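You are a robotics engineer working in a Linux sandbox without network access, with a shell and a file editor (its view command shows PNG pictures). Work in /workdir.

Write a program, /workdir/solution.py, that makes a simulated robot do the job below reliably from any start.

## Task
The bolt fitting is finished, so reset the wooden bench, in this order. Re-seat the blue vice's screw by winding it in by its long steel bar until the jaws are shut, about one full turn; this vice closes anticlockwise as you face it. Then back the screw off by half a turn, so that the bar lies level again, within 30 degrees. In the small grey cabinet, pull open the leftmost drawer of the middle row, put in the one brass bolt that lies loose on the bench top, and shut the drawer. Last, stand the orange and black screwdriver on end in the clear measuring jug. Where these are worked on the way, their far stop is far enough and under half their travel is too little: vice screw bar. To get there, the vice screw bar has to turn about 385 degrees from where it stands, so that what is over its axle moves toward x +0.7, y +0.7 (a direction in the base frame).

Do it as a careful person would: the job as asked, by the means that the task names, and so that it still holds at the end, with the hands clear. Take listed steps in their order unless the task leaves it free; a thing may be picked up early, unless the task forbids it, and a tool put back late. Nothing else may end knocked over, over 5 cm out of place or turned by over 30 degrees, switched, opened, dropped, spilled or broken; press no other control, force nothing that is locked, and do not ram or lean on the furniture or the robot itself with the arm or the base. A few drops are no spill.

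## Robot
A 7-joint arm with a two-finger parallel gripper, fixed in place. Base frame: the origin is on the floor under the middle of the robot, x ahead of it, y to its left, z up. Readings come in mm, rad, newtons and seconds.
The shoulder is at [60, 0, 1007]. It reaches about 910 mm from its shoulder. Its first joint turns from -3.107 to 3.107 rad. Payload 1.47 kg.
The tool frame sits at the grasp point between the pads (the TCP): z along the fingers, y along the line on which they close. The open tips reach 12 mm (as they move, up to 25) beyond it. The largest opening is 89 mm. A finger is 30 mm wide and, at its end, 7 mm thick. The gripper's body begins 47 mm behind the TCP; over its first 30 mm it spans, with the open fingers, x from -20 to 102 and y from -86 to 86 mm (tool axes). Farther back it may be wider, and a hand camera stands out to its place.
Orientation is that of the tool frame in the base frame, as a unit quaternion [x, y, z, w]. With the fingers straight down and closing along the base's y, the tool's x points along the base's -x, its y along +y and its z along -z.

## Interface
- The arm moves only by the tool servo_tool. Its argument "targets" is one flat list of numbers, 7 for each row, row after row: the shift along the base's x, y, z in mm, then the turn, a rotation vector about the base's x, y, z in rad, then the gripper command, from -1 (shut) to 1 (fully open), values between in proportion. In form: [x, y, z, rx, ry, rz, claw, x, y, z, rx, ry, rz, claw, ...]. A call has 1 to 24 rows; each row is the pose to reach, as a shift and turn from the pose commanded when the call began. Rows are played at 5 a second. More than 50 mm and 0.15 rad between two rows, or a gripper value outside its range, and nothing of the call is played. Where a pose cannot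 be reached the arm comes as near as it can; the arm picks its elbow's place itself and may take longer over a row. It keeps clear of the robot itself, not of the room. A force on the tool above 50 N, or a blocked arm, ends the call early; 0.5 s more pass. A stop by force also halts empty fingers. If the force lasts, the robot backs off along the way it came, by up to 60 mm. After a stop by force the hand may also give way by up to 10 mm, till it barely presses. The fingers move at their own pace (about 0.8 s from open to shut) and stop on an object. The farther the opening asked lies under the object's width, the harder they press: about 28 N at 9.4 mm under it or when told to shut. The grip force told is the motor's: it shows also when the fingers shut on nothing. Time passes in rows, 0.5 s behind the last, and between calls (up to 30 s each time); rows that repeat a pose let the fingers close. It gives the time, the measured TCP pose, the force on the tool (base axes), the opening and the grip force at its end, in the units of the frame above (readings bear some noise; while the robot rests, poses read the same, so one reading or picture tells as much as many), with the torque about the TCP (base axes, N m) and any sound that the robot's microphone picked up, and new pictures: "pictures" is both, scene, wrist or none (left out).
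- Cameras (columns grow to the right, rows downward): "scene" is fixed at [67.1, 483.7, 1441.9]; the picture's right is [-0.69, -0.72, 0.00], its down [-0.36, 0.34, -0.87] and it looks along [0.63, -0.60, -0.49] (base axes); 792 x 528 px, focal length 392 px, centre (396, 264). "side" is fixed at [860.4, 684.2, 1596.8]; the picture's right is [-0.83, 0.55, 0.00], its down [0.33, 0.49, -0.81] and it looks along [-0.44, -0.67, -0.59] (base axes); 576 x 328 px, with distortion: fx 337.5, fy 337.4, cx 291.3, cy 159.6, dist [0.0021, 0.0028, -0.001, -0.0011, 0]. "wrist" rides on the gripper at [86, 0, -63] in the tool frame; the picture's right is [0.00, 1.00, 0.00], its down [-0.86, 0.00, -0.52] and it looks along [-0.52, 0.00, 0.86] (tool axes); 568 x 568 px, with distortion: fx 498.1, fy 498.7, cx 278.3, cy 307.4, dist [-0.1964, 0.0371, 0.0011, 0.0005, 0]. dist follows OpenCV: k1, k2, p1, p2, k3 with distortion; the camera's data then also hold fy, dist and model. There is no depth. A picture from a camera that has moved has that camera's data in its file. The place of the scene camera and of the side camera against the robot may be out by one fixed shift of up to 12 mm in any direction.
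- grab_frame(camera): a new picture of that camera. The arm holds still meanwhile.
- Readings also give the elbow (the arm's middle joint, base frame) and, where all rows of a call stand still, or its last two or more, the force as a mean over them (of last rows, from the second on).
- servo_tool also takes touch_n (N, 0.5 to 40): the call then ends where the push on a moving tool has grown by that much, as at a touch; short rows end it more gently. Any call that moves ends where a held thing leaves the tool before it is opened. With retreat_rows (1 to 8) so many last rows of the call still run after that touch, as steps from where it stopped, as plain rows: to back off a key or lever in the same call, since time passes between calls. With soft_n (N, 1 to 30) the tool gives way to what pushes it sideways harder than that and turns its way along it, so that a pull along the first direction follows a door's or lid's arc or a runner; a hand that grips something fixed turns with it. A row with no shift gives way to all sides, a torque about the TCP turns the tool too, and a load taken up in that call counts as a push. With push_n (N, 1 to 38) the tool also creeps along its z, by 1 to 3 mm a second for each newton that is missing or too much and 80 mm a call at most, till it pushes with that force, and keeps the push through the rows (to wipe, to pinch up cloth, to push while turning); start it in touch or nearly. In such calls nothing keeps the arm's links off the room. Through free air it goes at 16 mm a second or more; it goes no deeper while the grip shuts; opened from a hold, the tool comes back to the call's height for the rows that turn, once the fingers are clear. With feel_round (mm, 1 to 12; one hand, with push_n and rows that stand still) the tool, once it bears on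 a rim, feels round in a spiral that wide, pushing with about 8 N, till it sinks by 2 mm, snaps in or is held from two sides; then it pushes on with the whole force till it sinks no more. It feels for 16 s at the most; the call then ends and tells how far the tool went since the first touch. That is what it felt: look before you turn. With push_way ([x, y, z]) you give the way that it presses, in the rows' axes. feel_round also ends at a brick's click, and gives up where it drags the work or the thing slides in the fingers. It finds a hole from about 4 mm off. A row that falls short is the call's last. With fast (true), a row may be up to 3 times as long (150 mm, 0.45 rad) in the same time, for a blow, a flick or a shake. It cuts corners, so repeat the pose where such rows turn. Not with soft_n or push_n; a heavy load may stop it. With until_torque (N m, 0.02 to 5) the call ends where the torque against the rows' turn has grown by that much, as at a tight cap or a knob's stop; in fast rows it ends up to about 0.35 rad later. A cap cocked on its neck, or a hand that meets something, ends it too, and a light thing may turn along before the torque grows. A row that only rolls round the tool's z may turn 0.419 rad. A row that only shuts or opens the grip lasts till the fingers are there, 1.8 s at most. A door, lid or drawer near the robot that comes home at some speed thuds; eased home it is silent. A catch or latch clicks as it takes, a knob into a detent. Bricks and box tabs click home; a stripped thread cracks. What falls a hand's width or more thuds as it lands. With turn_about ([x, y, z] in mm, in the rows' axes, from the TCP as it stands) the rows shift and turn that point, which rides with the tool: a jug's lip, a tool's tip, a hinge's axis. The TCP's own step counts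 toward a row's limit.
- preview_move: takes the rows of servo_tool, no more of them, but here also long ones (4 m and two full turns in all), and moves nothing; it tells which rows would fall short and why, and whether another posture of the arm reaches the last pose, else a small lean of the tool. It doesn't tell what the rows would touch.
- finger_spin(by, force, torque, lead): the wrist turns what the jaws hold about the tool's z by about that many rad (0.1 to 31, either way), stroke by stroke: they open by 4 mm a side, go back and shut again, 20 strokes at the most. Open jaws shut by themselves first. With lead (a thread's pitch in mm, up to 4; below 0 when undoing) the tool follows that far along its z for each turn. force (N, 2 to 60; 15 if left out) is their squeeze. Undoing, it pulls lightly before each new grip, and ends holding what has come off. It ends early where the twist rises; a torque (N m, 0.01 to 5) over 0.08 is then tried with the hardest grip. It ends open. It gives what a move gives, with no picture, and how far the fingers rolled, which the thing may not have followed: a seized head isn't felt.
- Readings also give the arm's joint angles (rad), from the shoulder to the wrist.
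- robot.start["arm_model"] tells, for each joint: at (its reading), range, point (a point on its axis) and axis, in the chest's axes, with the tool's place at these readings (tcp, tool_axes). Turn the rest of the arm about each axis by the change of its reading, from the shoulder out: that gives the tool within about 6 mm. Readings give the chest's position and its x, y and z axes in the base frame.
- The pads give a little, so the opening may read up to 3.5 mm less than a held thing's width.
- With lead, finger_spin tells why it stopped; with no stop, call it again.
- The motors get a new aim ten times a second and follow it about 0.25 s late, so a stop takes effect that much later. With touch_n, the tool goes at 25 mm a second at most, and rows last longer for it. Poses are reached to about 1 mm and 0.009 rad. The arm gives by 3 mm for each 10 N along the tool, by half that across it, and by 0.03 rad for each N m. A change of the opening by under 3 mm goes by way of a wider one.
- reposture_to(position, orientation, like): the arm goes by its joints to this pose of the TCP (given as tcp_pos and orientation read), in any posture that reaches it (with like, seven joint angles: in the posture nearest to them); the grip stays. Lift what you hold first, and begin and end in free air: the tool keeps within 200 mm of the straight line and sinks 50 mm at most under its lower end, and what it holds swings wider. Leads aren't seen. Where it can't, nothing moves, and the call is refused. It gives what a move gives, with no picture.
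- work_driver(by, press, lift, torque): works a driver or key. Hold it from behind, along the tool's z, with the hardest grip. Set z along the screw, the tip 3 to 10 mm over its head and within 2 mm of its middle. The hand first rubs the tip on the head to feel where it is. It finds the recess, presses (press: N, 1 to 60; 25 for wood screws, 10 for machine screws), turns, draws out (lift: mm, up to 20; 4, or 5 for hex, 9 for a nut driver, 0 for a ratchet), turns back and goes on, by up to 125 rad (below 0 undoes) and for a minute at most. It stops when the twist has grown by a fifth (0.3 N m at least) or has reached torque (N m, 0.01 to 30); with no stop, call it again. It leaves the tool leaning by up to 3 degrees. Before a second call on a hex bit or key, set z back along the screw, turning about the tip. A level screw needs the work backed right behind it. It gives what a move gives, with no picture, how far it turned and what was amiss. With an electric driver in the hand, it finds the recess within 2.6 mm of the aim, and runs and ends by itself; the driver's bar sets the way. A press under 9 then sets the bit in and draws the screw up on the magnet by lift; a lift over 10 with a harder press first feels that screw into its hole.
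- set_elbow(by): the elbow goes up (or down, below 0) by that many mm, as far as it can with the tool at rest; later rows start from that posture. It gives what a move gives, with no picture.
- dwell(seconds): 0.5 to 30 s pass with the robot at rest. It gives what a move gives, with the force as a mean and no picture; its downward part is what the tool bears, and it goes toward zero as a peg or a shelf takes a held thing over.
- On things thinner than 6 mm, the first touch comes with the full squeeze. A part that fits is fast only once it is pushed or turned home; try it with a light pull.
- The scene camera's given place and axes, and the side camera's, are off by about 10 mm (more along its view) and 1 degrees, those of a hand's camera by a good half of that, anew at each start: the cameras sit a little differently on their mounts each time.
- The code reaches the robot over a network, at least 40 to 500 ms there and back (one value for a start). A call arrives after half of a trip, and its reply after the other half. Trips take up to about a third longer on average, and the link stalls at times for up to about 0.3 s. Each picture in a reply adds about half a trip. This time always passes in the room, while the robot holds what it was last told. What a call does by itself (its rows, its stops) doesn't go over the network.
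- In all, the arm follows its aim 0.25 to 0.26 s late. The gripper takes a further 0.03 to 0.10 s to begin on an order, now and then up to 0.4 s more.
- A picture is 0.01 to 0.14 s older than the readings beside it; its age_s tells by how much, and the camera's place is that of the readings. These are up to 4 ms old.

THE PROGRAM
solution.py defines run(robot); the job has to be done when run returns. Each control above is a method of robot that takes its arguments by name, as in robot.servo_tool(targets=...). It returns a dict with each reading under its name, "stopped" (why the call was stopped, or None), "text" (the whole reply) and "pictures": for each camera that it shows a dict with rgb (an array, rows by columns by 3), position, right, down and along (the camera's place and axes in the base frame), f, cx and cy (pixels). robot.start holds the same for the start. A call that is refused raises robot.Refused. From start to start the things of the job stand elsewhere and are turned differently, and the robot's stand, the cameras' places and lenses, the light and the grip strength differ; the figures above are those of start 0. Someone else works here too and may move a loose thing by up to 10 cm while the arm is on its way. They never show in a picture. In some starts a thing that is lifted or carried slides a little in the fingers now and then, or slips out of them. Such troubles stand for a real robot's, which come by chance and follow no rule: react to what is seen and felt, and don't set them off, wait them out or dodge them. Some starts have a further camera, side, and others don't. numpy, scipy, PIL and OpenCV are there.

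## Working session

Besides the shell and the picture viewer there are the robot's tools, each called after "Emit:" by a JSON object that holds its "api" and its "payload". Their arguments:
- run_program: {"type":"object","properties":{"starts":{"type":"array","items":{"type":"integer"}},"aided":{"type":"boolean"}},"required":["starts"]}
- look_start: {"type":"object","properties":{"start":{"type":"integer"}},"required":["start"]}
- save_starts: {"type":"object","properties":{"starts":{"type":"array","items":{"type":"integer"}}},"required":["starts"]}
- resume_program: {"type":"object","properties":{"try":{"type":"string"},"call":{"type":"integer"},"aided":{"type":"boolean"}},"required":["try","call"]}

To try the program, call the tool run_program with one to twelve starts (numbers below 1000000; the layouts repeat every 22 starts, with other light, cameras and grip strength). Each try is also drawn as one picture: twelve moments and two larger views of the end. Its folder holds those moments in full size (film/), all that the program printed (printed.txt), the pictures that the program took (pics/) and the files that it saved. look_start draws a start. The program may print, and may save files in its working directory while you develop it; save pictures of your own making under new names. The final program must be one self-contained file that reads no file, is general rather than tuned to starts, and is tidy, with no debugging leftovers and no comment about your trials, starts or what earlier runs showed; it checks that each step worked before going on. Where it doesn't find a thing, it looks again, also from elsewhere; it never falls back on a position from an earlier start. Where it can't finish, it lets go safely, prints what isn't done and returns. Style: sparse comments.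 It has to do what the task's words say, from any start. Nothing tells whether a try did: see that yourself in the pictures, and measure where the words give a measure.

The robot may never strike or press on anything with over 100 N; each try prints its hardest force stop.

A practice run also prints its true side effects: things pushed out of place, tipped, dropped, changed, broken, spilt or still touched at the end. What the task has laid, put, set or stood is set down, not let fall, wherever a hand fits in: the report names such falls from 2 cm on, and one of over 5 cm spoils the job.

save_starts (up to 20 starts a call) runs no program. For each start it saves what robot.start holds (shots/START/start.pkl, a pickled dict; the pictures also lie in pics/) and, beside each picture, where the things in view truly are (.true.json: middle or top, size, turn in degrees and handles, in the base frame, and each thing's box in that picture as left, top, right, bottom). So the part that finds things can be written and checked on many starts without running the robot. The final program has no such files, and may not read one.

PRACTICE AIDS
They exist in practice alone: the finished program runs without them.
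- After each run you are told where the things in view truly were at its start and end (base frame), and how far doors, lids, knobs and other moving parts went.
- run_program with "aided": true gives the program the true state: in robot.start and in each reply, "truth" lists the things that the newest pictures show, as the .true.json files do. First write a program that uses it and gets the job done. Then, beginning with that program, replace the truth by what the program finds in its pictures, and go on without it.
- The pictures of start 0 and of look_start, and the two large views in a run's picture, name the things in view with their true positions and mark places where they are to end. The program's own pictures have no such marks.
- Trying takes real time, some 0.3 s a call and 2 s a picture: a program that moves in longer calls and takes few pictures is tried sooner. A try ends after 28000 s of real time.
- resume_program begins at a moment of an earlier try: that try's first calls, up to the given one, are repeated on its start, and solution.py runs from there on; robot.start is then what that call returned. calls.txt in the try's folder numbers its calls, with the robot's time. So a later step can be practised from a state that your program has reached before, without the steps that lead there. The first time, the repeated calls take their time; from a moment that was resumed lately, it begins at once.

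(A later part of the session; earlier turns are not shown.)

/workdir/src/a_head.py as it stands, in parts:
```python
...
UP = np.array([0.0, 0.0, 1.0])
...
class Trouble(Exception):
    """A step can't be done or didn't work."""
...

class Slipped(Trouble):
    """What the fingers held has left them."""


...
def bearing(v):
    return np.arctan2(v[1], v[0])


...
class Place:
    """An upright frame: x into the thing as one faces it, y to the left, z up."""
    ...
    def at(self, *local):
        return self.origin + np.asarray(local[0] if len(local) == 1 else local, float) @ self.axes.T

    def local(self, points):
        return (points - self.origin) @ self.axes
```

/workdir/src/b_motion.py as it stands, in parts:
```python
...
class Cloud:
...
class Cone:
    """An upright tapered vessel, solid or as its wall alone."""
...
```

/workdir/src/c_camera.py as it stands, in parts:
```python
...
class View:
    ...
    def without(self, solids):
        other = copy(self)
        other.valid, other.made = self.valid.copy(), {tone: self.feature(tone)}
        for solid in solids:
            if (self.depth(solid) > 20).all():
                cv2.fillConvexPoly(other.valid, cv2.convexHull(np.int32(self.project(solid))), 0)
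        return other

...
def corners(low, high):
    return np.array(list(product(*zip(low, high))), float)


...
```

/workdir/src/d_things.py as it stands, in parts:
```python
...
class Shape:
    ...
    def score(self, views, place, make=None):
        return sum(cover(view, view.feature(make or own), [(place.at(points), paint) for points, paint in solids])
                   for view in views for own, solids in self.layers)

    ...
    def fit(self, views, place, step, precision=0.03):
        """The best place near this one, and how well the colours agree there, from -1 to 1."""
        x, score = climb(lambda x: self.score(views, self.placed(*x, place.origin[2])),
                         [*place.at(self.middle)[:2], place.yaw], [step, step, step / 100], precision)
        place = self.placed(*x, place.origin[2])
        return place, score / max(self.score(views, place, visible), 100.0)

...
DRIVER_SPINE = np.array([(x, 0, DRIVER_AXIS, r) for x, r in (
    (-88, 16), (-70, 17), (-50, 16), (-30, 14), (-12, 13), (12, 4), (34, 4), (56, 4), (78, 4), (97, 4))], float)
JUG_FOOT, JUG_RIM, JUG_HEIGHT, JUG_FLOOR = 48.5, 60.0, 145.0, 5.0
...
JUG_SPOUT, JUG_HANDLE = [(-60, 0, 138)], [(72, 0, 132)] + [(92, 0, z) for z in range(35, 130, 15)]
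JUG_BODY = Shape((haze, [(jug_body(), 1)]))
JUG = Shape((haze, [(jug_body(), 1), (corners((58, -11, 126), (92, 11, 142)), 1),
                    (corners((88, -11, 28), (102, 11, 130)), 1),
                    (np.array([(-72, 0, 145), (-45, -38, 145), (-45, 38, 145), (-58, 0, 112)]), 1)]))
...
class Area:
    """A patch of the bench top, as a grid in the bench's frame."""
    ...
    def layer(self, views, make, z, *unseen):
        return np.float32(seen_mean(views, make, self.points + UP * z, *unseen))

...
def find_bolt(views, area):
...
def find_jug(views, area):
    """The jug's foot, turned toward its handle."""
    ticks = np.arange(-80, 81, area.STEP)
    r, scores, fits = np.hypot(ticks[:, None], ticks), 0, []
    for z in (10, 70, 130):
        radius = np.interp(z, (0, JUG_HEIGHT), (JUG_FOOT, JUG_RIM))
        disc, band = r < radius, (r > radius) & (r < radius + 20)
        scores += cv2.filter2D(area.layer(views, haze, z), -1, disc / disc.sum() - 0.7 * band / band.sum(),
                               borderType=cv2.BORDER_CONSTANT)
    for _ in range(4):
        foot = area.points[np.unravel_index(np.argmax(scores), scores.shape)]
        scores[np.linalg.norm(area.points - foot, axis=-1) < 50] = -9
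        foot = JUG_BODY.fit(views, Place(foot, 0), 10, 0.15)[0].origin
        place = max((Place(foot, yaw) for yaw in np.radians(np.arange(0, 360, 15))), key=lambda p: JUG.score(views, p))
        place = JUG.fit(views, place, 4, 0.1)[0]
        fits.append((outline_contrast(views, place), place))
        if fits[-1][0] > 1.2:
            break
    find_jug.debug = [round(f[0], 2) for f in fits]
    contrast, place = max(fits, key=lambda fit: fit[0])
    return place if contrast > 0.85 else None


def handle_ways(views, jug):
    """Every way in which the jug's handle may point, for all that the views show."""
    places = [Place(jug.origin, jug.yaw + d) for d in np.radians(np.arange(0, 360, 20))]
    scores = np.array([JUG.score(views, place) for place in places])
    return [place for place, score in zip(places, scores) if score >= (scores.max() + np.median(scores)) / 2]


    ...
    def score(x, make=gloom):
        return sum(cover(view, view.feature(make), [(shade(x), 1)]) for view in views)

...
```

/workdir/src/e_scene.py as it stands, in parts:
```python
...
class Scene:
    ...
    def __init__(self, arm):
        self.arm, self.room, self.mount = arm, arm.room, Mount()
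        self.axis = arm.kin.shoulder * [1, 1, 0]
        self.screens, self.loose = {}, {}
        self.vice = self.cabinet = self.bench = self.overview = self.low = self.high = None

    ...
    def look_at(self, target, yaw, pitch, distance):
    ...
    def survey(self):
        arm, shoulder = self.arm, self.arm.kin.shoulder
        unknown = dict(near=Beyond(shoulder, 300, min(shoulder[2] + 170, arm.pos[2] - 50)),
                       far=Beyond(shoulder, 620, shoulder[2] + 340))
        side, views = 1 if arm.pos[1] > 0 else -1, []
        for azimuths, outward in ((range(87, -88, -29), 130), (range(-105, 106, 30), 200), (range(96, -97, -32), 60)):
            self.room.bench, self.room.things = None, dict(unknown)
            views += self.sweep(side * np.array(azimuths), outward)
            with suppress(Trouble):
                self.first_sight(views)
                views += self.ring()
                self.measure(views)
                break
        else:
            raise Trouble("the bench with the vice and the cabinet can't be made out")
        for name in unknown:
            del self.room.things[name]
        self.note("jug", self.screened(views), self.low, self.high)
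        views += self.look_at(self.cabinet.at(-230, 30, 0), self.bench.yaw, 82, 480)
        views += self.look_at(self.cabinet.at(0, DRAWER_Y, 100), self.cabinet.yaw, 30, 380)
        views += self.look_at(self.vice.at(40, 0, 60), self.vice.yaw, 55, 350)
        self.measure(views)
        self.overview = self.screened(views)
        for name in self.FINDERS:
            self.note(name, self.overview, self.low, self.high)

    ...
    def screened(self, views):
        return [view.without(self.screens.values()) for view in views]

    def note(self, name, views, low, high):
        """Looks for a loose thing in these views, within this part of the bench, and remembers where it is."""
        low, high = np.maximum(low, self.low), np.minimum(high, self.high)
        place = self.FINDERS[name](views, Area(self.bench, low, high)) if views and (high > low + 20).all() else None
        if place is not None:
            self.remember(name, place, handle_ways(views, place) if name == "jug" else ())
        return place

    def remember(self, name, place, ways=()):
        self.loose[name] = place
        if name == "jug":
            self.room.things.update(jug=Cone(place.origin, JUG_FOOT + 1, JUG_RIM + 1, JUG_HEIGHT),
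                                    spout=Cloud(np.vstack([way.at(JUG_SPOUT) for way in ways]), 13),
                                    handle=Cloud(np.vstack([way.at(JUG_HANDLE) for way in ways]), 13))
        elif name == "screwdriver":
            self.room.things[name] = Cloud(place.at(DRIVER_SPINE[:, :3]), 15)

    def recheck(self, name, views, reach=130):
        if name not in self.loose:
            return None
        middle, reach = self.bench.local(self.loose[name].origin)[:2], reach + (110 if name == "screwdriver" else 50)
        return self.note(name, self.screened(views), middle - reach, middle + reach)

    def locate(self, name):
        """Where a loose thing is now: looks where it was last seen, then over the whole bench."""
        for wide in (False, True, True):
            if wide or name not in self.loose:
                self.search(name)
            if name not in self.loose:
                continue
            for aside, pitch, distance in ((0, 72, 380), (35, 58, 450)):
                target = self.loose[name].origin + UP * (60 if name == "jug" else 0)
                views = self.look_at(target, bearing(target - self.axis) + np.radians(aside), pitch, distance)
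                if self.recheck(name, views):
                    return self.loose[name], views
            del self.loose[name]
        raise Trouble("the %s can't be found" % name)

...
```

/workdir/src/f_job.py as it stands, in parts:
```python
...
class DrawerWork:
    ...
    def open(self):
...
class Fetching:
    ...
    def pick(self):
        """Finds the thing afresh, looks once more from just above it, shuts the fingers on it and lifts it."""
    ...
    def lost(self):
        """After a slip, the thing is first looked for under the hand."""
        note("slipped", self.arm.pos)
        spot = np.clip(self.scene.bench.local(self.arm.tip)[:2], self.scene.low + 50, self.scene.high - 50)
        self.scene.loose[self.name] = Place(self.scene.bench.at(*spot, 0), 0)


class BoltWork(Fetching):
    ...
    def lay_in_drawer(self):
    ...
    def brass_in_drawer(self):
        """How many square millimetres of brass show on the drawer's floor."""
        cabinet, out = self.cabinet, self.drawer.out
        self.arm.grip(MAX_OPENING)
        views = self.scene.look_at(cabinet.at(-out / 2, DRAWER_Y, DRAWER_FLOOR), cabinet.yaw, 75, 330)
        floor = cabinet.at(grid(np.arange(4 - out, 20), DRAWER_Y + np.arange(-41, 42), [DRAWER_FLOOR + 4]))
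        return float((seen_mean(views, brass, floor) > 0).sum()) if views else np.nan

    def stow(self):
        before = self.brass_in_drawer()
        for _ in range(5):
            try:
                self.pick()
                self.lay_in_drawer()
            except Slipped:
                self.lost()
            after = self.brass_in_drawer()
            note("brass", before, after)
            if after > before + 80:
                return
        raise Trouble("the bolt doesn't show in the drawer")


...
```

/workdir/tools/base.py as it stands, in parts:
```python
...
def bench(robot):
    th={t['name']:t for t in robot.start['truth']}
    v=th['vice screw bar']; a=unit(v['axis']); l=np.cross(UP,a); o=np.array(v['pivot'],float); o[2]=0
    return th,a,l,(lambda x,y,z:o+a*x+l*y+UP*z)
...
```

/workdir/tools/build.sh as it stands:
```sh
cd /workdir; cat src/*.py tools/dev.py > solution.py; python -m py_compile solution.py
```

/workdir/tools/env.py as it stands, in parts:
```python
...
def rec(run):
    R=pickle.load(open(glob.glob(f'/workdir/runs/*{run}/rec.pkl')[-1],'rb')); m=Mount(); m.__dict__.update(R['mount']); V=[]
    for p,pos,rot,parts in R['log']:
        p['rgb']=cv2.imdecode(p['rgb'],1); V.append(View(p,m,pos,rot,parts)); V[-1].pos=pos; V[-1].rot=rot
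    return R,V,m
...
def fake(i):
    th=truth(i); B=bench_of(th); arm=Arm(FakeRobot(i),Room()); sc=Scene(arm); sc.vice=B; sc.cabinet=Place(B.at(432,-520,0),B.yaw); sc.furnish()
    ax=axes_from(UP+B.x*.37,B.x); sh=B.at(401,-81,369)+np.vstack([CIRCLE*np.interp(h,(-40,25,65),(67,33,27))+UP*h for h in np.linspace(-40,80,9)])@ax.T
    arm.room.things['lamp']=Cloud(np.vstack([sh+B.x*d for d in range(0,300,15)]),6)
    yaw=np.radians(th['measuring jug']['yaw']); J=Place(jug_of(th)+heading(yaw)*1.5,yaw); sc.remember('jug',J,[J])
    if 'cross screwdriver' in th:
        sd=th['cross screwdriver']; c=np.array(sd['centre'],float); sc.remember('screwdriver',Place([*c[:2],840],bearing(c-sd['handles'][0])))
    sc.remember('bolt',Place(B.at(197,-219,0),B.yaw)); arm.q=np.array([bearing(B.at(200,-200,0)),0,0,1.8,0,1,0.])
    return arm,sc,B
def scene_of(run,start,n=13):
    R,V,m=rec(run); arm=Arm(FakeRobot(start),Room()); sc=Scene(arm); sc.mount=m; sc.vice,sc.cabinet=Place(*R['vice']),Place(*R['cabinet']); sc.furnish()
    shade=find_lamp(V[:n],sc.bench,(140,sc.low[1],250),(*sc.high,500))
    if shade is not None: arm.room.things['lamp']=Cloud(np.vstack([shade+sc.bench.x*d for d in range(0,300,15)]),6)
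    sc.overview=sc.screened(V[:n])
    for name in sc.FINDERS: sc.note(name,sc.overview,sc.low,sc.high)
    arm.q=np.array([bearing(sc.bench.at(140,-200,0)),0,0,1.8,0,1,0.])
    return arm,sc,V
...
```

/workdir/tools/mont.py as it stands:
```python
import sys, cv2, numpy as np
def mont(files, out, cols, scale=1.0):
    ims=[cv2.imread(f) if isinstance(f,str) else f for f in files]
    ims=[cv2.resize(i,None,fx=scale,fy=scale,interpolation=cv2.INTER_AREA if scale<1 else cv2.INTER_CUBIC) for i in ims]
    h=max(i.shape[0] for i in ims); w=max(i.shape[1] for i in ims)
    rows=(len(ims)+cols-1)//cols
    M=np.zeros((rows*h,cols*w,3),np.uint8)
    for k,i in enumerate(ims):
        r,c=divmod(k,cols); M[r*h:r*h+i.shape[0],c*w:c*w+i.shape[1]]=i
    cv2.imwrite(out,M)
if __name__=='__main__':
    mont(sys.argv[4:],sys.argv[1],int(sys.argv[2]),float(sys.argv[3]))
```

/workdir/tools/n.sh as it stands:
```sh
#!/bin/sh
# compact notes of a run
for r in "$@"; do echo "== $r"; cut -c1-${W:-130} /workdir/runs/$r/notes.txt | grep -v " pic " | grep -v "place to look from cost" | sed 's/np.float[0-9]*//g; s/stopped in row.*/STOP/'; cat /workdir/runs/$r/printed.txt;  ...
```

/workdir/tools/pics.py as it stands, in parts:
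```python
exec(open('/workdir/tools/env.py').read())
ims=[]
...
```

```bash
cd /workdir && python - <<'E'
import re
p='src/e_scene.py'; s=open(p).read()
s=s.replace('''        self.screens, self.loose = {}, {}
''','''        self.screens, self.loose, self.jug_views = {}, {}, []
''')
s=s.replace('''        if place is not None:
            self.remember(name, place, handle_ways(views, place) if name == "jug" else ())
        return place

    def remember(self, name, place, ways=()):
        self.loose[name] = place
        if name == "jug":
            self.room.things.update(jug=Cone(place.origin, JUG_FOOT + 1, JUG_RIM + 1, JUG_HEIGHT),
                                    spout=Cloud(np.vstack([way.at(JUG_SPOUT) for way in ways]), 13),
                                    handle=Cloud(np.vstack([way.at(JUG_HANDLE) for way in ways]), 13))
        elif name == "screwdriver":
            self.room.things[name] = Cloud(place.at(DRIVER_SPINE[:, :3]), 15)
''','''        if place is not None and name == "jug":
            self.remember_jug(place, views)
        elif place is not None:
            self.remember(name, place)
        return place

    def remember(self, name, place):
        self.loose[name] = place
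        if name == "screwdriver":
            self.room.things[name] = Cloud(place.at(DRIVER_SPINE[:, :3]), 15)

    def remember_jug(self, place, views):
        """The clear jug shows faintly, so all views of it count together for as long as it stays where it is."""
        stayed = "jug" in self.loose and np.linalg.norm(place.origin - self.loose["jug"].origin) < 8
        self.jug_views = (self.jug_views[-16:] if stayed else []) + views
        self.loose["jug"] = place = turned_jug(self.jug_views, place.origin) if stayed else place
        ways = handle_ways(self.jug_views, place)
        note("jug", place.origin, np.degrees(place.yaw), len(ways), len(self.jug_views))
        self.room.things.update(jug=Cone(place.origin, JUG_FOOT + 1, JUG_RIM + 1, JUG_HEIGHT),
                                spout=Cloud(np.vstack([way.at(JUG_SPOUT) for way in ways]), 13),
                                handle=Cloud(np.vstack([way.at(JUG_HANDLE) for way in ways]), 13))
''')
s=s.replace('''            for aside, pitch, distance in ((0, 72, 380), (35, 58, 450)):
                target = self.loose[name].origin + UP * (60 if name == "jug" else 0)
                views = self.look_at(target, bearing(target - self.axis) + np.radians(aside), pitch, distance)
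                if self.recheck(name, views):
                    return self.loose[name], views
            del self.loose[name]
''','''            found = None
            for aside, pitch, distance in ((0, 72, 380), (35, 58, 450)):
                target = self.loose[name].origin + UP * (60 if name == "jug" else 0)
                views = self.look_at(target, bearing(target - self.axis) + np.radians(aside), pitch, distance)
                found = self.recheck(name, views) or found
                if found and (name != "jug" or len(self.jug_views) > 1):
                    break
            if found:
                return self.loose[name], views
            del self.loose[name]
''')
s=s.replace('''        self.overview = self.screened(views)
''','''        self.overview, self.jug_views = self.screened(views), []
''')
open(p,'w').write(s)
p='src/d_things.py'; s=open(p).read()
s=s.replace('''        foot = JUG_BODY.fit(views, Place(foot, 0), 10, 0.15)[0].origin
        place = max((Place(foot, yaw) for yaw in np.radians(np.arange(0, 360, 15))), key=lambda p: JUG.score(views, p))
        place = JUG.fit(views, place, 4, 0.1)[0]
''','''        place = turned_jug(views, JUG_BODY.fit(views, Place(foot, 0), 10, 0.15)[0].origin)
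''')
s=s.replace('''def handle_ways(''','''def turned_jug(views, foot):
    place = max((Place(foot, yaw) for yaw in np.radians(np.arange(0, 360, 15))), key=lambda p: JUG.score(views, p))
    return JUG.fit(views, place, 4, 0.1)[0]


def handle_ways(''')
open(p,'w').write(s)
p='tools/env.py'; s=open(p).read()
s=s.replace("sc.remember('jug',J,[J])","sc.loose['jug']=J; arm.room.things.update(jug=Cone(J.origin, JUG_FOOT + 1, JUG_RIM + 1, JUG_HEIGHT),spout=Cloud(J.at(JUG_SPOUT),13),handle=Cloud(J.at(JUG_HANDLE),13))")
open(p,'w').write(s)
E
cat > /tmp/t20.py <<'E'
exec(open('/workdir/tools/env.py').read())
for d in sorted(glob.glob('/workdir/runs/01[4-8]_start*/rec.pkl')):
    run=d.split('/')[-2]; st=int(run.split('start')[1])
    try: arm,sc,V=scene_of(run,st%22)
    except Exception as e: print(run,'x',str(e)[:50]); continue
    if 'bolt' not in sc.loose: print(run,'no bolt'); continue
    b=sc.loose['bolt']; box=b.at(corners((-40,-20,0),(40,20,12)))
    out=[]
    W=[v.without([box]) for v in sc.overview]
    for vs in (W,W[7:11],W[-3:],W[-3:-2]):
        find_bolt.debug=None
        p=find_bolt(vs,Area(sc.bench,sc.low,sc.high)); out.append((None if p is None else sc.bench.local(p.origin)[:2].round(), find_bolt.debug))
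    print(run,str(out).replace('np.float32','').replace('np.float64',''))
E
python /tmp/t20.py 2>&1 | tail -20
```

```text
014_start0 [(None, (0.25)), (None, None), (None, None), (None, (0.27))]
015_start45 [(None, (0.24)), (None, (0.21)), (None, (-0.21)), (None, (0.31))]
015_start50 [(None, (0.22)), (None, None), (None, None), (None, (0.23))]
015_start52 [(None, (0.23)), (None, None), (None, None), (None, (0.35))]
015_start58 [(None, (0.25)), (None, None), (None, None), (None, (0.26))]
016_start50 [(None, (0.22)), (None, None), (None, None), (None, (0.25))]
017_start50 [(None, (0.22)), (None, None), (None, None), (None, (0.25))]
018_start53 [(None, (0.22)), (None, None), (None, None), (None, (0.34))]
018_start64 [(None, (0.24)), (None, None), (None, None), (None, None)]
018_start67 [(None, (0.21)), (None, (0.3)), (None, (-0.16)), (None, (0.27))]
018_start74 [(None, (0.25)), (None, None), (None, None), (None, (0.25))]
018_start80 [(None, (0.25)), (None, None), (None, (0.35)), (None, (0.26))]
```

```bash
cd /workdir && python - <<'E'
p='src/a_head.py'; s=open(p).read()
s=s.replace('''class Slipped(Trouble):''','''class Missing(Trouble):
    """A loose thing shows nowhere on the bench."""


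class Slipped(Trouble):''')
open(p,'w').write(s)
p='src/e_scene.py'; s=open(p).read()
s=s.replace('''raise Trouble("the %s can't be found" % name)''','''raise Missing("the %s can't be found" % name)''')
open(p,'w').write(s)
p='src/f_job.py'; s=open(p).read()
s=s.replace('''        before = self.brass_in_drawer()
        for _ in range(5):
            try:
                self.pick()
                self.lay_in_drawer()
            except Slipped:
                self.lost()
''','''        """Done when more brass shows in the drawer, or when the bolt was let go in there and is gone from the bench."""
        before, laid = self.brass_in_drawer(), False
        for _ in range(5):
            try:
                self.pick()
                self.lay_in_drawer()
                laid = True
            except Slipped:
                self.lost()
                laid = False
            except Missing:
                if laid:
                    return
                raise
''')
open(p,'w').write(s)
E
sh tools/build.sh
```

```text
(no output)
```

Emit:
{"api": "run_program", "payload": {"starts": [90,91,92,93,95,97]}}

```text
start 90: the program ran to its end; ended at 289 s after 127 calls; force stops 0; side effects: none; picture: runs/019_start90/film.png
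truly, at the start (base frame, mm): vice screw bar middle [602.0, 303.0, 886.0], turned to 385.0 degrees (shut 0.0, open 200.0); middle left small parts cabinet drawer middle [706.0, -330.0, 977.0], slid to 0.0 (shut 0.0, open 125.0); brass bolt middle [597.0, -3.0, 844.0], turned -45.0 degrees; middle left small parts cabinet drawer inside top [707.0, -331.0, 949.0], turned -135.0 degrees; cross screwdriver middle [535.0, -177.0, 855.0], turned 42.0 degrees; measuring jug middle [725.0, -74.0, 912.0], turned -45.0 degrees
truly, at the end (base frame, mm): vice screw bar middle [604.0, 301.0, 886.0], turned to 181.6 degrees (shut 0.0, open 200.0); middle left small parts cabinet drawer middle [706.0, -330.0, 977.0], slid to -0.0 (shut 0.0, open 125.0); brass bolt middle [678.0, -306.0, 953.0], turned -45.0 degrees; cross screwdriver middle [681.0, -35.0, 944.0], turned -42.0 degrees; measuring jug middle [725.0, -74.0, 912.0], turned -45.0 degrees; top second small parts cabinet drawer middle [638.0, -399.0, 1074.0], slid to 0.0 (shut 0.0, open 125.0); top left small parts cabinet drawer middle [706.0, -330.0, 1074.0], slid to 0.0 (shut 0.0, open 125.0); top third small parts cabinet drawer middle [569.0, -468.0, 1074.0], slid to 0.0 (shut 0.0, open 125.0); middle second small parts cabinet drawer middle [638.0, -399.0, 977.0], slid to 0.0 (shut 0.0, open 125.0); middle third small parts cabinet drawer middle [569.0, -468.0, 977.0], slid to 0.0 (shut 0.0, open 125.0); top right small parts cabinet drawer middle [501.0, -536.0, 1074.0], slid to 0.0 (shut 0.0, open 125.0); blank brass plaque middle [388.0, -359.0, 841.0], turned -37.0 degrees; bottom second small parts cabinet drawer middle [638.0, -399.0, 880.0], slid to 0.0 (shut 0.0, open 125.0); bottom left small parts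 cabinet drawer middle [706.0, -330.0, 880.0], slid to 0.0 (shut 0.0, open 125.0); middle right small parts cabinet drawer middle [501.0, -536.0, 977.0], slid to 0.0 (shut 0.0, open 125.0); bottom third small parts cabinet drawer middle [569.0, -468.0, 880.0], slid to 0.0 (shut 0.0, open 125.0)
truly, parts that move: vice screw bar turns from 0 (shut) to 200 (open) degrees: 385 at the start, -0 to 385 on the way, 181.6 at the end; middle left small parts cabinet drawer slides from 0 (shut) to 125 (open) mm: 0 at the start, 0 to 120.5 on the way, -0 at the end; top second small parts cabinet drawer slides from 0 (shut) to 125 (open) mm: 0 at the start, 0 to 0 on the way, 0 at the end; top third small parts cabinet drawer slides from 0 (shut) to 125 (open) mm: 0 at the start, 0 to 0 on the way, 0 at the end; top left small parts cabinet drawer slides from 0 (shut) to 125 (open) mm: 0 at the start, 0 to 0 on the way, 0 at the end; top right small parts cabinet drawer slides from 0 (shut) to 125 (open) mm: 0 at the start, 0 to 0 on the way, 0 at the end; calico polishing mop turns from 0 (shut) to 360 (open) degrees: 0 at the start, 0 to 0 on the way, 0 at the end; middle second small parts cabinet drawer slides from 0 (shut) to 125 (open) mm: 0 at the start, 0 to 0 on the way, 0 at the end
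Done: the bench is reset.

start 91: the program ran to its end; ended at 298 s after 124 calls; force stops 0; side effects: none; picture: runs/019_start91/film.png
truly, at the start (base frame, mm): vice screw bar middle [637.0, 268.0, 886.0], turned to 385.0 degrees (shut 0.0, open 200.0); middle left small parts cabinet drawer middle [742.0, -366.0, 977.0], slid to 0.0 (shut 0.0, open 125.0); brass bolt middle [632.0, -38.0, 844.0], turned -45.0 degrees; cross screwdriver middle [501.0, -196.0, 855.0], turned -32.0 degrees; measuring jug middle [760.0, -109.0, 912.0], turned -45.0 degrees; orange oilstone middle [253.0, -366.0, 859.0], turned -41.0 degrees; top right small parts cabinet drawer middle [536.0, -572.0, 1074.0], slid to 0.0 (shut 0.0, open 125.0); top third small parts cabinet drawer middle [605.0, -503.0, 1074.0], slid to 0.0 (shut 0.0, open 125.0)
truly, at the end (base frame, mm): vice screw bar middle [640.0, 266.0, 886.0], turned to 182.7 degrees (shut 0.0, open 200.0); middle left small parts cabinet drawer middle [742.0, -366.0, 977.0], slid to -0.0 (shut 0.0, open 125.0); brass bolt middle [723.0, -342.0, 953.0], turned -44.0 degrees; cross screwdriver middle [716.0, -69.0, 943.0], turned -39.0 degrees; measuring jug middle [760.0, -109.0, 912.0], turned -45.0 degrees; top left small parts cabinet drawer middle [742.0, -366.0, 1074.0], slid to 0.0 (shut 0.0, open 125.0); top second small parts cabinet drawer middle [673.0, -434.0, 1074.0], slid to 0.0 (shut 0.0, open 125.0); blank brass plaque middle [423.0, -394.0, 841.0], turned -37.0 degrees; middle second small parts cabinet drawer middle [673.0, -434.0, 977.0], slid to 0.0 (shut 0.0, open 125.0); top third small parts cabinet drawer middle [605.0, -503.0, 1074.0], slid to 0.0 (shut 0.0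, open 125.0); brass bolt middle [747.0, -354.0, 953.0], turned -47.0 degrees; middle third small parts cabinet drawer middle [605.0, -503.0, 977.0], slid to 0.0 (shut 0.0, open 125.0); orange oilstone middle [253.0, -366.0, 859.0], turned -41.0 degrees; bottom left small parts cabinet drawer middle [742.0, -366.0, 880.0], slid to 0.0 (shut 0.0, open 125.0); bottom second small parts cabinet drawer middle [673.0, -434.0, 880.0], slid to 0.0 (shut 0.0, open 125.0); top right small parts cabinet drawer middle [536.0, -572.0, 1074.0], slid to 0.0 (shut 0.0, open 125.0)
truly, parts that move: vice screw bar turns from 0 (shut) to 200 (open) degrees: 385 at the start, -0 to 385 on the way, 182.7 at the end; middle left small parts cabinet drawer slides from 0 (shut) to 125 (open) mm: 0 at the start, 0 to 121.8 on the way, -0 at the end; top right small parts cabinet drawer slides from 0 (shut) to 125 (open) mm: 0 at the start, 0 to 0 on the way, 0 at the end; top third small parts cabinet drawer slides from 0 (shut) to 125 (open) mm: 0 at the start, 0 to 0 on the way, 0 at the end; top second small parts cabinet drawer slides from 0 (shut) to 125 (open) mm: 0 at the start, 0 to 0 on the way, 0 at the end; top left small parts cabinet drawer slides from 0 (shut) to 125 (open) mm: 0 at the start, 0 to 0 on the way, 0 at the end; middle third small parts cabinet drawer slides from 0 (shut) to 125 (open) mm: 0 at the start, 0 to 0 on the way, 0 at the end; middle second small parts cabinet drawer slides from 0 (shut) to 125 (open) mm: 0 at the start, 0 to 0 on the way, 0 at the end
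Done: the bench is reset.

start 92: the program ran to its end; ended at 277 s after 126 calls; force stops 0; side effects: none; picture: runs/019_start92/film.png
truly, at the start (base frame, mm): vice screw bar middle [673.0, 303.0, 886.0], turned to 385.0 degrees (shut 0.0, open 200.0); middle left small parts cabinet drawer middle [777.0, -330.0, 977.0], slid to 0.0 (shut 0.0, open 125.0); brass bolt middle [668.0, -3.0, 844.0], turned -45.0 degrees; middle left small parts cabinet drawer inside top [778.0, -331.0, 949.0], turned -135.0 degrees; cross screwdriver middle [661.0, -148.0, 855.0], turned -75.0 degrees; measuring jug middle [795.0, -74.0, 912.0], turned -45.0 degrees
truly, at the end (base frame, mm): vice screw bar middle [675.0, 301.0, 886.0], turned to 183.1 degrees (shut 0.0, open 200.0); middle left small parts cabinet drawer middle [777.0, -330.0, 977.0], slid to -0.0 (shut 0.0, open 125.0); brass bolt middle [755.0, -312.0, 953.0], turned -48.0 degrees; cross screwdriver middle [752.0, -34.0, 944.0], turned -43.0 degrees; measuring jug middle [795.0, -74.0, 912.0], turned -45.0 degrees; top second small parts cabinet drawer middle [708.0, -399.0, 1074.0], slid to 0.0 (shut 0.0, open 125.0); top left small parts cabinet drawer middle [777.0, -330.0, 1074.0], slid to 0.0 (shut 0.0, open 125.0); middle second small parts cabinet drawer middle [708.0, -399.0, 977.0], slid to 0.0 (shut 0.0, open 125.0); top third small parts cabinet drawer middle [640.0, -468.0, 1074.0], slid to 0.0 (shut 0.0, open 125.0); blank brass plaque middle [458.0, -359.0, 841.0], turned -37.0 degrees; brass bolt middle [782.0, -319.0, 953.0], turned -47.0 degrees; middle third small parts cabinet drawer middle [640.0, -468.0, 977.0], slid to 0.0 (shut 0.0, open 125.0);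 orange oilstone middle [289.0, -331.0, 859.0], turned -41.0 degrees; bottom second small parts cabinet drawer middle [708.0, -399.0, 880.0], slid to 0.0 (shut 0.0, open 125.0); bottom left small parts cabinet drawer middle [777.0, -330.0, 880.0], slid to 0.0 (shut 0.0, open 125.0); top right small parts cabinet drawer middle [571.0, -536.0, 1074.0], slid to 0.0 (shut 0.0, open 125.0)
truly, parts that move: vice screw bar turns from 0 (shut) to 200 (open) degrees: 385 at the start, -0 to 385 on the way, 183.1 at the end; middle left small parts cabinet drawer slides from 0 (shut) to 125 (open) mm: 0 at the start, 0 to 119.8 on the way, -0 at the end; calico polishing mop turns from 0 (shut) to 360 (open) degrees: 0 at the start, 0 to 0 on the way, 0 at the end; polisher switch turns from 0 (shut) to 90 (open) degrees: 0 at the start, 0 to 0 on the way, 0 at the end; top right small parts cabinet drawer slides from 0 (shut) to 125 (open) mm: 0 at the start, 0 to 0 on the way, 0 at the end; top third small parts cabinet drawer slides from 0 (shut) to 125 (open) mm: 0 at the start, 0 to 0 on the way, 0 at the end; middle right small parts cabinet drawer slides from 0 (shut) to 125 (open) mm: 0 at the start, 0 to 0 on the way, 0 at the end; top second small parts cabinet drawer slides from 0 (shut) to 125 (open) mm: 0 at the start, 0 to 0 on the way, 0 at the end
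Done: the bench is reset.

start 93: the program ran to its end; ended at 270 s after 125 calls; force stops 0; side effects: none; picture: runs/019_start93/film.png
truly, at the start (base frame, mm): vice screw bar middle [602.0, 303.0, 886.0], turned to 385.0 degrees (shut 0.0, open 200.0); middle left small parts cabinet drawer middle [706.0, -330.0, 977.0], slid to 0.0 (shut 0.0, open 125.0); brass bolt middle [597.0, -3.0, 844.0], turned -45.0 degrees; middle left small parts cabinet drawer inside top [707.0, -331.0, 949.0], turned -135.0 degrees; cross screwdriver middle [483.0, -40.0, 855.0], turned 96.0 degrees; measuring jug middle [725.0, -74.0, 912.0], turned -45.0 degrees; top right small parts cabinet drawer middle [501.0, -536.0, 1074.0], slid to 0.0 (shut 0.0, open 125.0); top third small parts cabinet drawer middle [569.0, -468.0, 1074.0], slid to 0.0 (shut 0.0, open 125.0); orange oilstone middle [218.0, -331.0, 859.0], turned -41.0 degrees; top second small parts cabinet drawer middle [638.0, -399.0, 1074.0], slid to 0.0 (shut 0.0, open 125.0); blank brass plaque middle [388.0, -359.0, 841.0], turned -37.0 degrees; middle right small parts cabinet drawer middle [501.0, -536.0, 977.0], slid to 0.0 (shut 0.0, open 125.0); tarnished brass plaque middle [333.0, -445.0, 841.0], turned -45.0 degrees
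truly, at the end (base frame, mm): vice screw bar middle [604.0, 301.0, 886.0], turned to 183.8 degrees (shut 0.0, open 200.0); middle left small parts cabinet drawer middle [706.0, -330.0, 977.0], slid to -0.0 (shut 0.0, open 125.0); brass bolt middle [688.0, -307.0, 953.0], turned -44.0 degrees; cross screwdriver middle [683.0, -35.0, 943.0], turned -35.0 degrees; measuring jug middle [725.0, -74.0, 912.0], turned -45.0 degrees; top second small parts cabinet drawer middle [638.0, -399.0, 1074.0], slid to 0.0 (shut 0.0, open 125.0); top left small parts cabinet drawer middle [706.0, -330.0, 1074.0], slid to 0.0 (shut 0.0, open 125.0); top third small parts cabinet drawer middle [569.0, -468.0, 1074.0], slid to 0.0 (shut 0.0, open 125.0); middle second small parts cabinet drawer middle [638.0, -399.0, 977.0], slid to 0.0 (shut 0.0, open 125.0); middle third small parts cabinet drawer middle [569.0, -468.0, 977.0], slid to 0.0 (shut 0.0, open 125.0); top right small parts cabinet drawer middle [501.0, -536.0, 1074.0], slid to 0.0 (shut 0.0, open 125.0); blank brass plaque middle [388.0, -359.0, 841.0], turned -37.0 degrees; bottom second small parts cabinet drawer middle [638.0, -399.0, 880.0], slid to 0.0 (shut 0.0, open 125.0); bottom left small parts cabinet drawer middle [706.0, -330.0, 880.0], slid to 0.0 (shut 0.0, open 125.0); middle right small parts cabinet drawer middle [501.0, -536.0, 977.0], slid to 0.0 (shut 0.0, open 125.0); bottom third small parts cabinet drawer middle [569.0, -468.0, 880.0], slid to 0.0 (shut 0.0, open 125.0)
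truly, parts that move: vice screw bar turns from 0 (shut) to 200 (open) degrees: 385 at the start, -0 to 385 on the way, 183.8 at the end; middle left small parts cabinet drawer slides from 0 (shut) to 125 (open) mm: 0 at the start, 0 to 120.6 on the way, -0 at the end; top right small parts cabinet drawer slides from 0 (shut) to 125 (open) mm: 0 at the start, 0 to 0 on the way, 0 at the end; top third small parts cabinet drawer slides from 0 (shut) to 125 (open) mm: 0 at the start, 0 to 0 on the way, 0 at the end; top second small parts cabinet drawer slides from 0 (shut) to 125 (open) mm: 0 at the start, 0 to 0 on the way, 0 at the end; middle right small parts cabinet drawer slides from 0 (shut) to 125 (open) mm: 0 at the start, 0 to 0 on the way, 0 at the end; top left small parts cabinet drawer slides from 0 (shut) to 125 (open) mm: 0 at the start, 0 to 0 on the way, 0 at the end; middle third small parts cabinet drawer slides from 0 (shut) to 125 (open) mm: 0 at the start, 0 to 0 on the way, 0 at the end
Done: the bench is reset.

start 95: the program ran to its end; ended at 269 s after 120 calls; force stops 0; side effects: none; picture: runs/019_start95/film.png
truly, at the start (base frame, mm): vice screw bar middle [602.0, 233.0, 886.0], turned to 385.0 degrees (shut 0.0, open 200.0); middle left small parts cabinet drawer middle [706.0, -401.0, 977.0], slid to 0.0 (shut 0.0, open 125.0); brass bolt middle [597.0, -73.0, 844.0], turned -45.0 degrees; middle left small parts cabinet drawer inside top [707.0, -402.0, 949.0], turned -135.0 degrees; cross screwdriver middle [525.0, -191.0, 855.0], turned 158.0 degrees; measuring jug middle [725.0, -144.0, 912.0], turned -45.0 degrees
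truly, at the end (base frame, mm): vice screw bar middle [604.0, 230.0, 886.0], turned to 182.2 degrees (shut 0.0, open 200.0); middle left small parts cabinet drawer middle [706.0, -401.0, 977.0], slid to -0.0 (shut 0.0, open 125.0); brass bolt middle [684.0, -382.0, 953.0], turned -47.0 degrees; middle left small parts cabinet drawer inside top [707.0, -402.0, 949.0], turned -135.0 degrees; cross screwdriver middle [525.0, -191.0, 855.0], turned 158.0 degrees; measuring jug middle [813.0, -143.0, 912.0], turned -45.0 degrees; top left small parts cabinet drawer middle [706.0, -401.0, 1074.0], slid to 0.0 (shut 0.0, open 125.0)
truly, parts that move: vice screw bar turns from 0 (shut) to 200 (open) degrees: 385 at the start, -0 to 385 on the way, 182.2 at the end; middle left small parts cabinet drawer slides from 0 (shut) to 125 (open) mm: 0 at the start, 0 to 123.6 on the way, -0 at the end; top right small parts cabinet drawer slides from 0 (shut) to 125 (open) mm: 0 at the start, 0 to 0 on the way, 0 at the end; top third small parts cabinet drawer slides from 0 (shut) to 125 (open) mm: 0 at the start, 0 to 0 on the way, 0 at the end; top second small parts cabinet drawer slides from 0 (shut) to 125 (open) mm: 0 at the start, 0 to 0 on the way, 0 at the end; top left small parts cabinet drawer slides from 0 (shut) to 125 (open) mm: 0 at the start, 0 to 0 on the way, 0 at the end; middle third small parts cabinet drawer slides from 0 (shut) to 125 (open) mm: 0 at the start, 0 to 0 on the way, 0 at the end; middle second small parts cabinet drawer slides from 0 (shut) to 125 (open) mm: 0 at the start, 0 to 0 on the way, 0 at the end
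Stopped: no clear way to the jug. Not done: standing the screwdriver in the jug.

start 97: the program ran to its end; ended at 352 s after 173 calls; force stops 0; side effects: none; picture: runs/019_start97/film.png
truly, at the start (base frame, mm): vice screw bar middle [637.0, 268.0, 886.0], turned to 385.0 degrees (shut 0.0, open 200.0); middle left small parts cabinet drawer middle [742.0, -366.0, 977.0], slid to 0.0 (shut 0.0, open 125.0); brass bolt middle [632.0, -38.0, 844.0], turned -45.0 degrees; cross screwdriver middle [557.0, -333.0, 855.0], turned -137.0 degrees; measuring jug middle [760.0, -109.0, 912.0], turned -45.0 degrees
truly, at the end (base frame, mm): vice screw bar middle [640.0, 266.0, 886.0], turned to 182.1 degrees (shut 0.0, open 200.0); middle left small parts cabinet drawer middle [742.0, -366.0, 977.0], slid to -0.0 (shut 0.0, open 125.0); brass bolt middle [717.0, -346.0, 953.0], turned 136.0 degrees; middle left small parts cabinet drawer inside top [743.0, -367.0, 949.0], turned -135.0 degrees; cross screwdriver middle [716.0, -70.0, 944.0], turned -43.0 degrees; measuring jug middle [760.0, -109.0, 912.0], turned -45.0 degrees; top left small parts cabinet drawer middle [742.0, -366.0, 1074.0], slid to 0.0 (shut 0.0, open 125.0); top second small parts cabinet drawer middle [673.0, -434.0, 1074.0], slid to 0.0 (shut 0.0, open 125.0); blank brass plaque middle [423.0, -394.0, 841.0], turned -37.0 degrees; middle second small parts cabinet drawer middle [673.0, -434.0, 977.0], slid to 0.0 (shut 0.0, open 125.0); top third small parts cabinet drawer middle [605.0, -503.0, 1074.0], slid to 0.0 (shut 0.0, open 125.0); brass bolt middle [747.0, -355.0, 953.0], turned -47.0 degrees; middle third small parts cabinet drawer middle [605.0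, -503.0, 977.0], slid to 0.0 (shut 0.0, open 125.0); orange oilstone middle [253.0, -366.0, 859.0], turned -41.0 degrees; bottom left small parts cabinet drawer middle [742.0, -366.0, 880.0], slid to 0.0 (shut 0.0, open 125.0); bottom second small parts cabinet drawer middle [673.0, -434.0, 880.0], slid to 0.0 (shut 0.0, open 125.0)
truly, parts that move: vice screw bar turns from 0 (shut) to 200 (open) degrees: 385 at the start, -0 to 385 on the way, 182.1 at the end; middle left small parts cabinet drawer slides from 0 (shut) to 125 (open) mm: 0 at the start, 0 to 120.5 on the way, -0 at the end; top right small parts cabinet drawer slides from 0 (shut) to 125 (open) mm: 0 at the start, 0 to 0 on the way, 0 at the end; calico polishing mop turns from 0 (shut) to 360 (open) degrees: 0 at the start, 0 to 0 on the way, 0 at the end; top third small parts cabinet drawer slides from 0 (shut) to 125 (open) mm: 0 at the start, 0 to 0 on the way, 0 at the end; top left small parts cabinet drawer slides from 0 (shut) to 125 (open) mm: 0 at the start, 0 to 0 on the way, 0 at the end; top second small parts cabinet drawer slides from 0 (shut) to 125 (open) mm: 0 at the start, 0 to 0 on the way, 0 at the end; middle second small parts cabinet drawer slides from 0 (shut) to 125 (open) mm: 0 at the start, 0 to 0 on the way, 0 at the end
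Done: the bench is reset.
```

```bash
cd /workdir && sh tools/n.sh 019_start95 | tail -32; sh tools/n.sh 019_start97 | tail -50
```

```text
114/167 stop 520.4 519.1 [-1.6 -0.4  2.2]
135/189 bar 1.5 10.3
145/197 reach the drawer cost 0.0 1.9 gap 5.1 [-0.3  0.4 -0.   2.2  0.7 -0.9 -0.3]
148/199 face 1.5 [-0.5  1.2 -0.2] STOP
152/203 tab 55.6 [ 0.8 -0.1  0.5]
158/211 pulled 121.8 55.6 [0.1 0.6 0.5]
168/224 find bolt [598.6 -73.8 840.5] -44.4 ((1.0), (0.74))
168/224 jug [ 714.2 -133.7  840.5] 315.7 3 15
168/224 find jug [ 714.5 -133.8  840.5] 315.7 [(1.79)]
175/229 reach the bolt cost 0.7 2.0 gap 9.4 [-0.1  0.2 -0.   1.9 -0.1  1.  -2.4]
176/231 seen [-0.2 -1.1  0. ] -0.8 0.7
183/236 bench -0.3 [ 0.  -0.6  0.6]
185/238 held 9.6 [-0.2  0.  -0.4]
191/246 reach the open drawer cost 1.2 1.7 gap 30.9 [-1.2  0.4  0.9  1.3 -0.5  1.3 -2.6]
197/255 over floor 27.3 [-0.9 -0.5  1.1]
209/266 brass 585.0 866.0
214/271 reach the drawer cost 0.0 1.6 gap 5.1 [-0.1  0.2  0.   2.6  0.8 -1.1 -0.3]
222/279 face 1.1 [-2.5  1.5  0.9] STOP
226/285 jug [ 802.3 -132.4  840.5] 314.1 4 1
226/285 find jug [ 802.3 -132.4  840.5] 314.1 [(1.79)]
229/289 jug [ 802.3 -132.8  840.5] 312.8 2 2
229/289 find jug [ 802.1 -133.   840.5] 313.0 [(1.52)]
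234/295 find screwdriver [ 525.2 -189.9  840.5] 158.3 ((1.43), (0.79))
234/295 jug [ 802.4 -132.7  840.5] 313.3 4 3
234/295 find jug [ 802.7 -132.6  840.5] 0.9 [(1.82)]
243/303 reach the screwdriver cost 0.0 1.4 gap 13.9 [-0.4  0.7 -0.   1.  -0.   1.6 -0. ]
244/305 seen [-2.3  0.8  0. ] 0.3 0.6
252/312 held 33.6 [ 0.1 -0.4 -0.6]
254/315 reach the jug no clear way to the jug
256/317 reach where the screwdriver lay cost 0.0 0.5 gap 16.2 [-0.4  0.6 -0.   1.2  0.   1.5 -0. ]
268/331 end (array([613.3, 222.1, 840.5]), -0.7838312796791943) (array([ 551.7, -452.3,  840.5]), -0.7826256733734375)
Stopped: no clear way to the jug. Not done: standing the screwdriver in the jug.
165/256 find jug [748.6 -99.  840.9] 1.4 [(1.69)]
172/261 reach the bolt cost 0.7 2.0 gap 10.0 [-0.   0.3 -0.   1.7 -0.1  1.  -2.4]
173/263 seen [ 0.9 -0.5  0. ] -0.4 0.7
179/269 bench -0.6 [ 0.8 -0.3  0.2]
181/271 not lifted 0.0 [-0.3 -0.2 -1. ]
187/278 find bolt [718.3  -2.1 840.9] -23.4 ((1.0), (0.74))
187/278 jug [748.7 -99.1 840.9] 316.7 4 16
187/278 find jug [748.7 -99.2 840.9] 0.6 [(1.7)]
189/279 reach the bolt no clear way to the bolt
193/283 reach the bolt cost 1.0 2.6 gap 4.8 [ 0.1  0.3  0.   1.8 -0.3  0.7 -2.5]
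194/286 seen [1.5 0.1 0. ] -0.7 0.8
201/292 bench -0.7 [0.  0.3 0.2]
203/294 held 6.0 [ 0.   0.2 -0.7]
203/294 slide 2.7 8.9 [-95.3  55.    0. ]
210/303 not lifted 6.0 [ 1.  -0.5  0.6]
216/310 find bolt [622.3  52.2 840.9] -24.0 ((1.0), (0.72))
216/311 jug [748.7 -99.2 840.9] 316.7 4 17
216/311 find jug [749.3 -99.9 840.9] 300.0 [(1.81)]
220/314 reach the bolt cost 0.0 1.0 gap 12.0 [ 0.1  0.3 -0.   1.7  0.   1.2  0.5]
221/316 seen [ 0.5 -0.2  0. ] -0.5 0.6
227/322 bench -0.4 [0.  0.6 0.8]
229/324 held 6.0 [ 0.3 -0.7  0.1]
237/335 reach the open drawer cost 0.6 1.3 gap 24.4 [-0.9  0.6  0.9  1.  -0.5  1.6 -2.5]
242/345 over floor 25.0 [ 0.2 -0.1 -0.2]
252/355 brass 558.0 818.0
257/359 reach the drawer cost 0.0 1.6 gap 5.1 [ 0.   0.3  0.   2.5  1.  -1.1 -0.3]
265/368 face 1.8 [-2.9  1.7  0.4] STOP
268/374 jug [748.4 -99.  840.9] 316.1 4 17
268/374 find jug [748.1 -98.4 840.9] 315.5 [(1.41)]
271/379 find screwdriver [ 554.7 -333.1  840.9] 221.8 ((1.37), (0.75))
271/379 find jug None None [(0.38), (0.19), (0.06), np.fl
273/380 reach the screwdriver no clear way to the screwdriver
276/384 reach the screwdriver cost 0.5 2.1 gap 5.3 [-0.6  0.4 -0.   1.5  0.   1.2  1.8]
278/387 seen [ 3.5 -1.3  0. ] 1.3 0.5
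284/393 held 6.0 [-0.2 -0.1  0.2]
284/394 slide 1.7 8.4 [-55.   95.3   0. ]
292/403 not lifted 6.0 [-0.2 -0.9 -0.2]
297/411 find screwdriver [ 502.9 -240.7  840.9] 221.1 ((1.33), (0.8))
297/411 find jug None None [(0.82), (0.82), (0.0), np.flo
304/417 reach the screwdriver cost 0.6 1.3 gap 18.8 [-0.3  0.3 -0.   1.7 -0.1  1.2 -1. ]
305/419 seen [ 0.5 -1.3  0. ] 1.8 0.6
312/424 held 33.5 [0.  0.1 0.5]
318/432 reach the jug cost 0.0 0.9 gap 13.6 [-0.1 -0.3 -0.   2.1 -0.   0.5  0. ]
318/434 jug [748.4 -98.9 840.9] 316.0 3 17
318/434 find jug [748.3 -97.9 840.9] 315.5 [(1.4)]
333/452 floor -2.6 [ 0.9  0.3 -0.6] STOP
333/454 within 1.3
352/472 stands [-56.6  -1.8 193.6]
352/472 end (array([647.6, 256.2, 840.9]), -0.7820901521410292) (array([ 586. , -417.7,  840.9]), -0.7873481403802353)
Done: the bench is reset.
```

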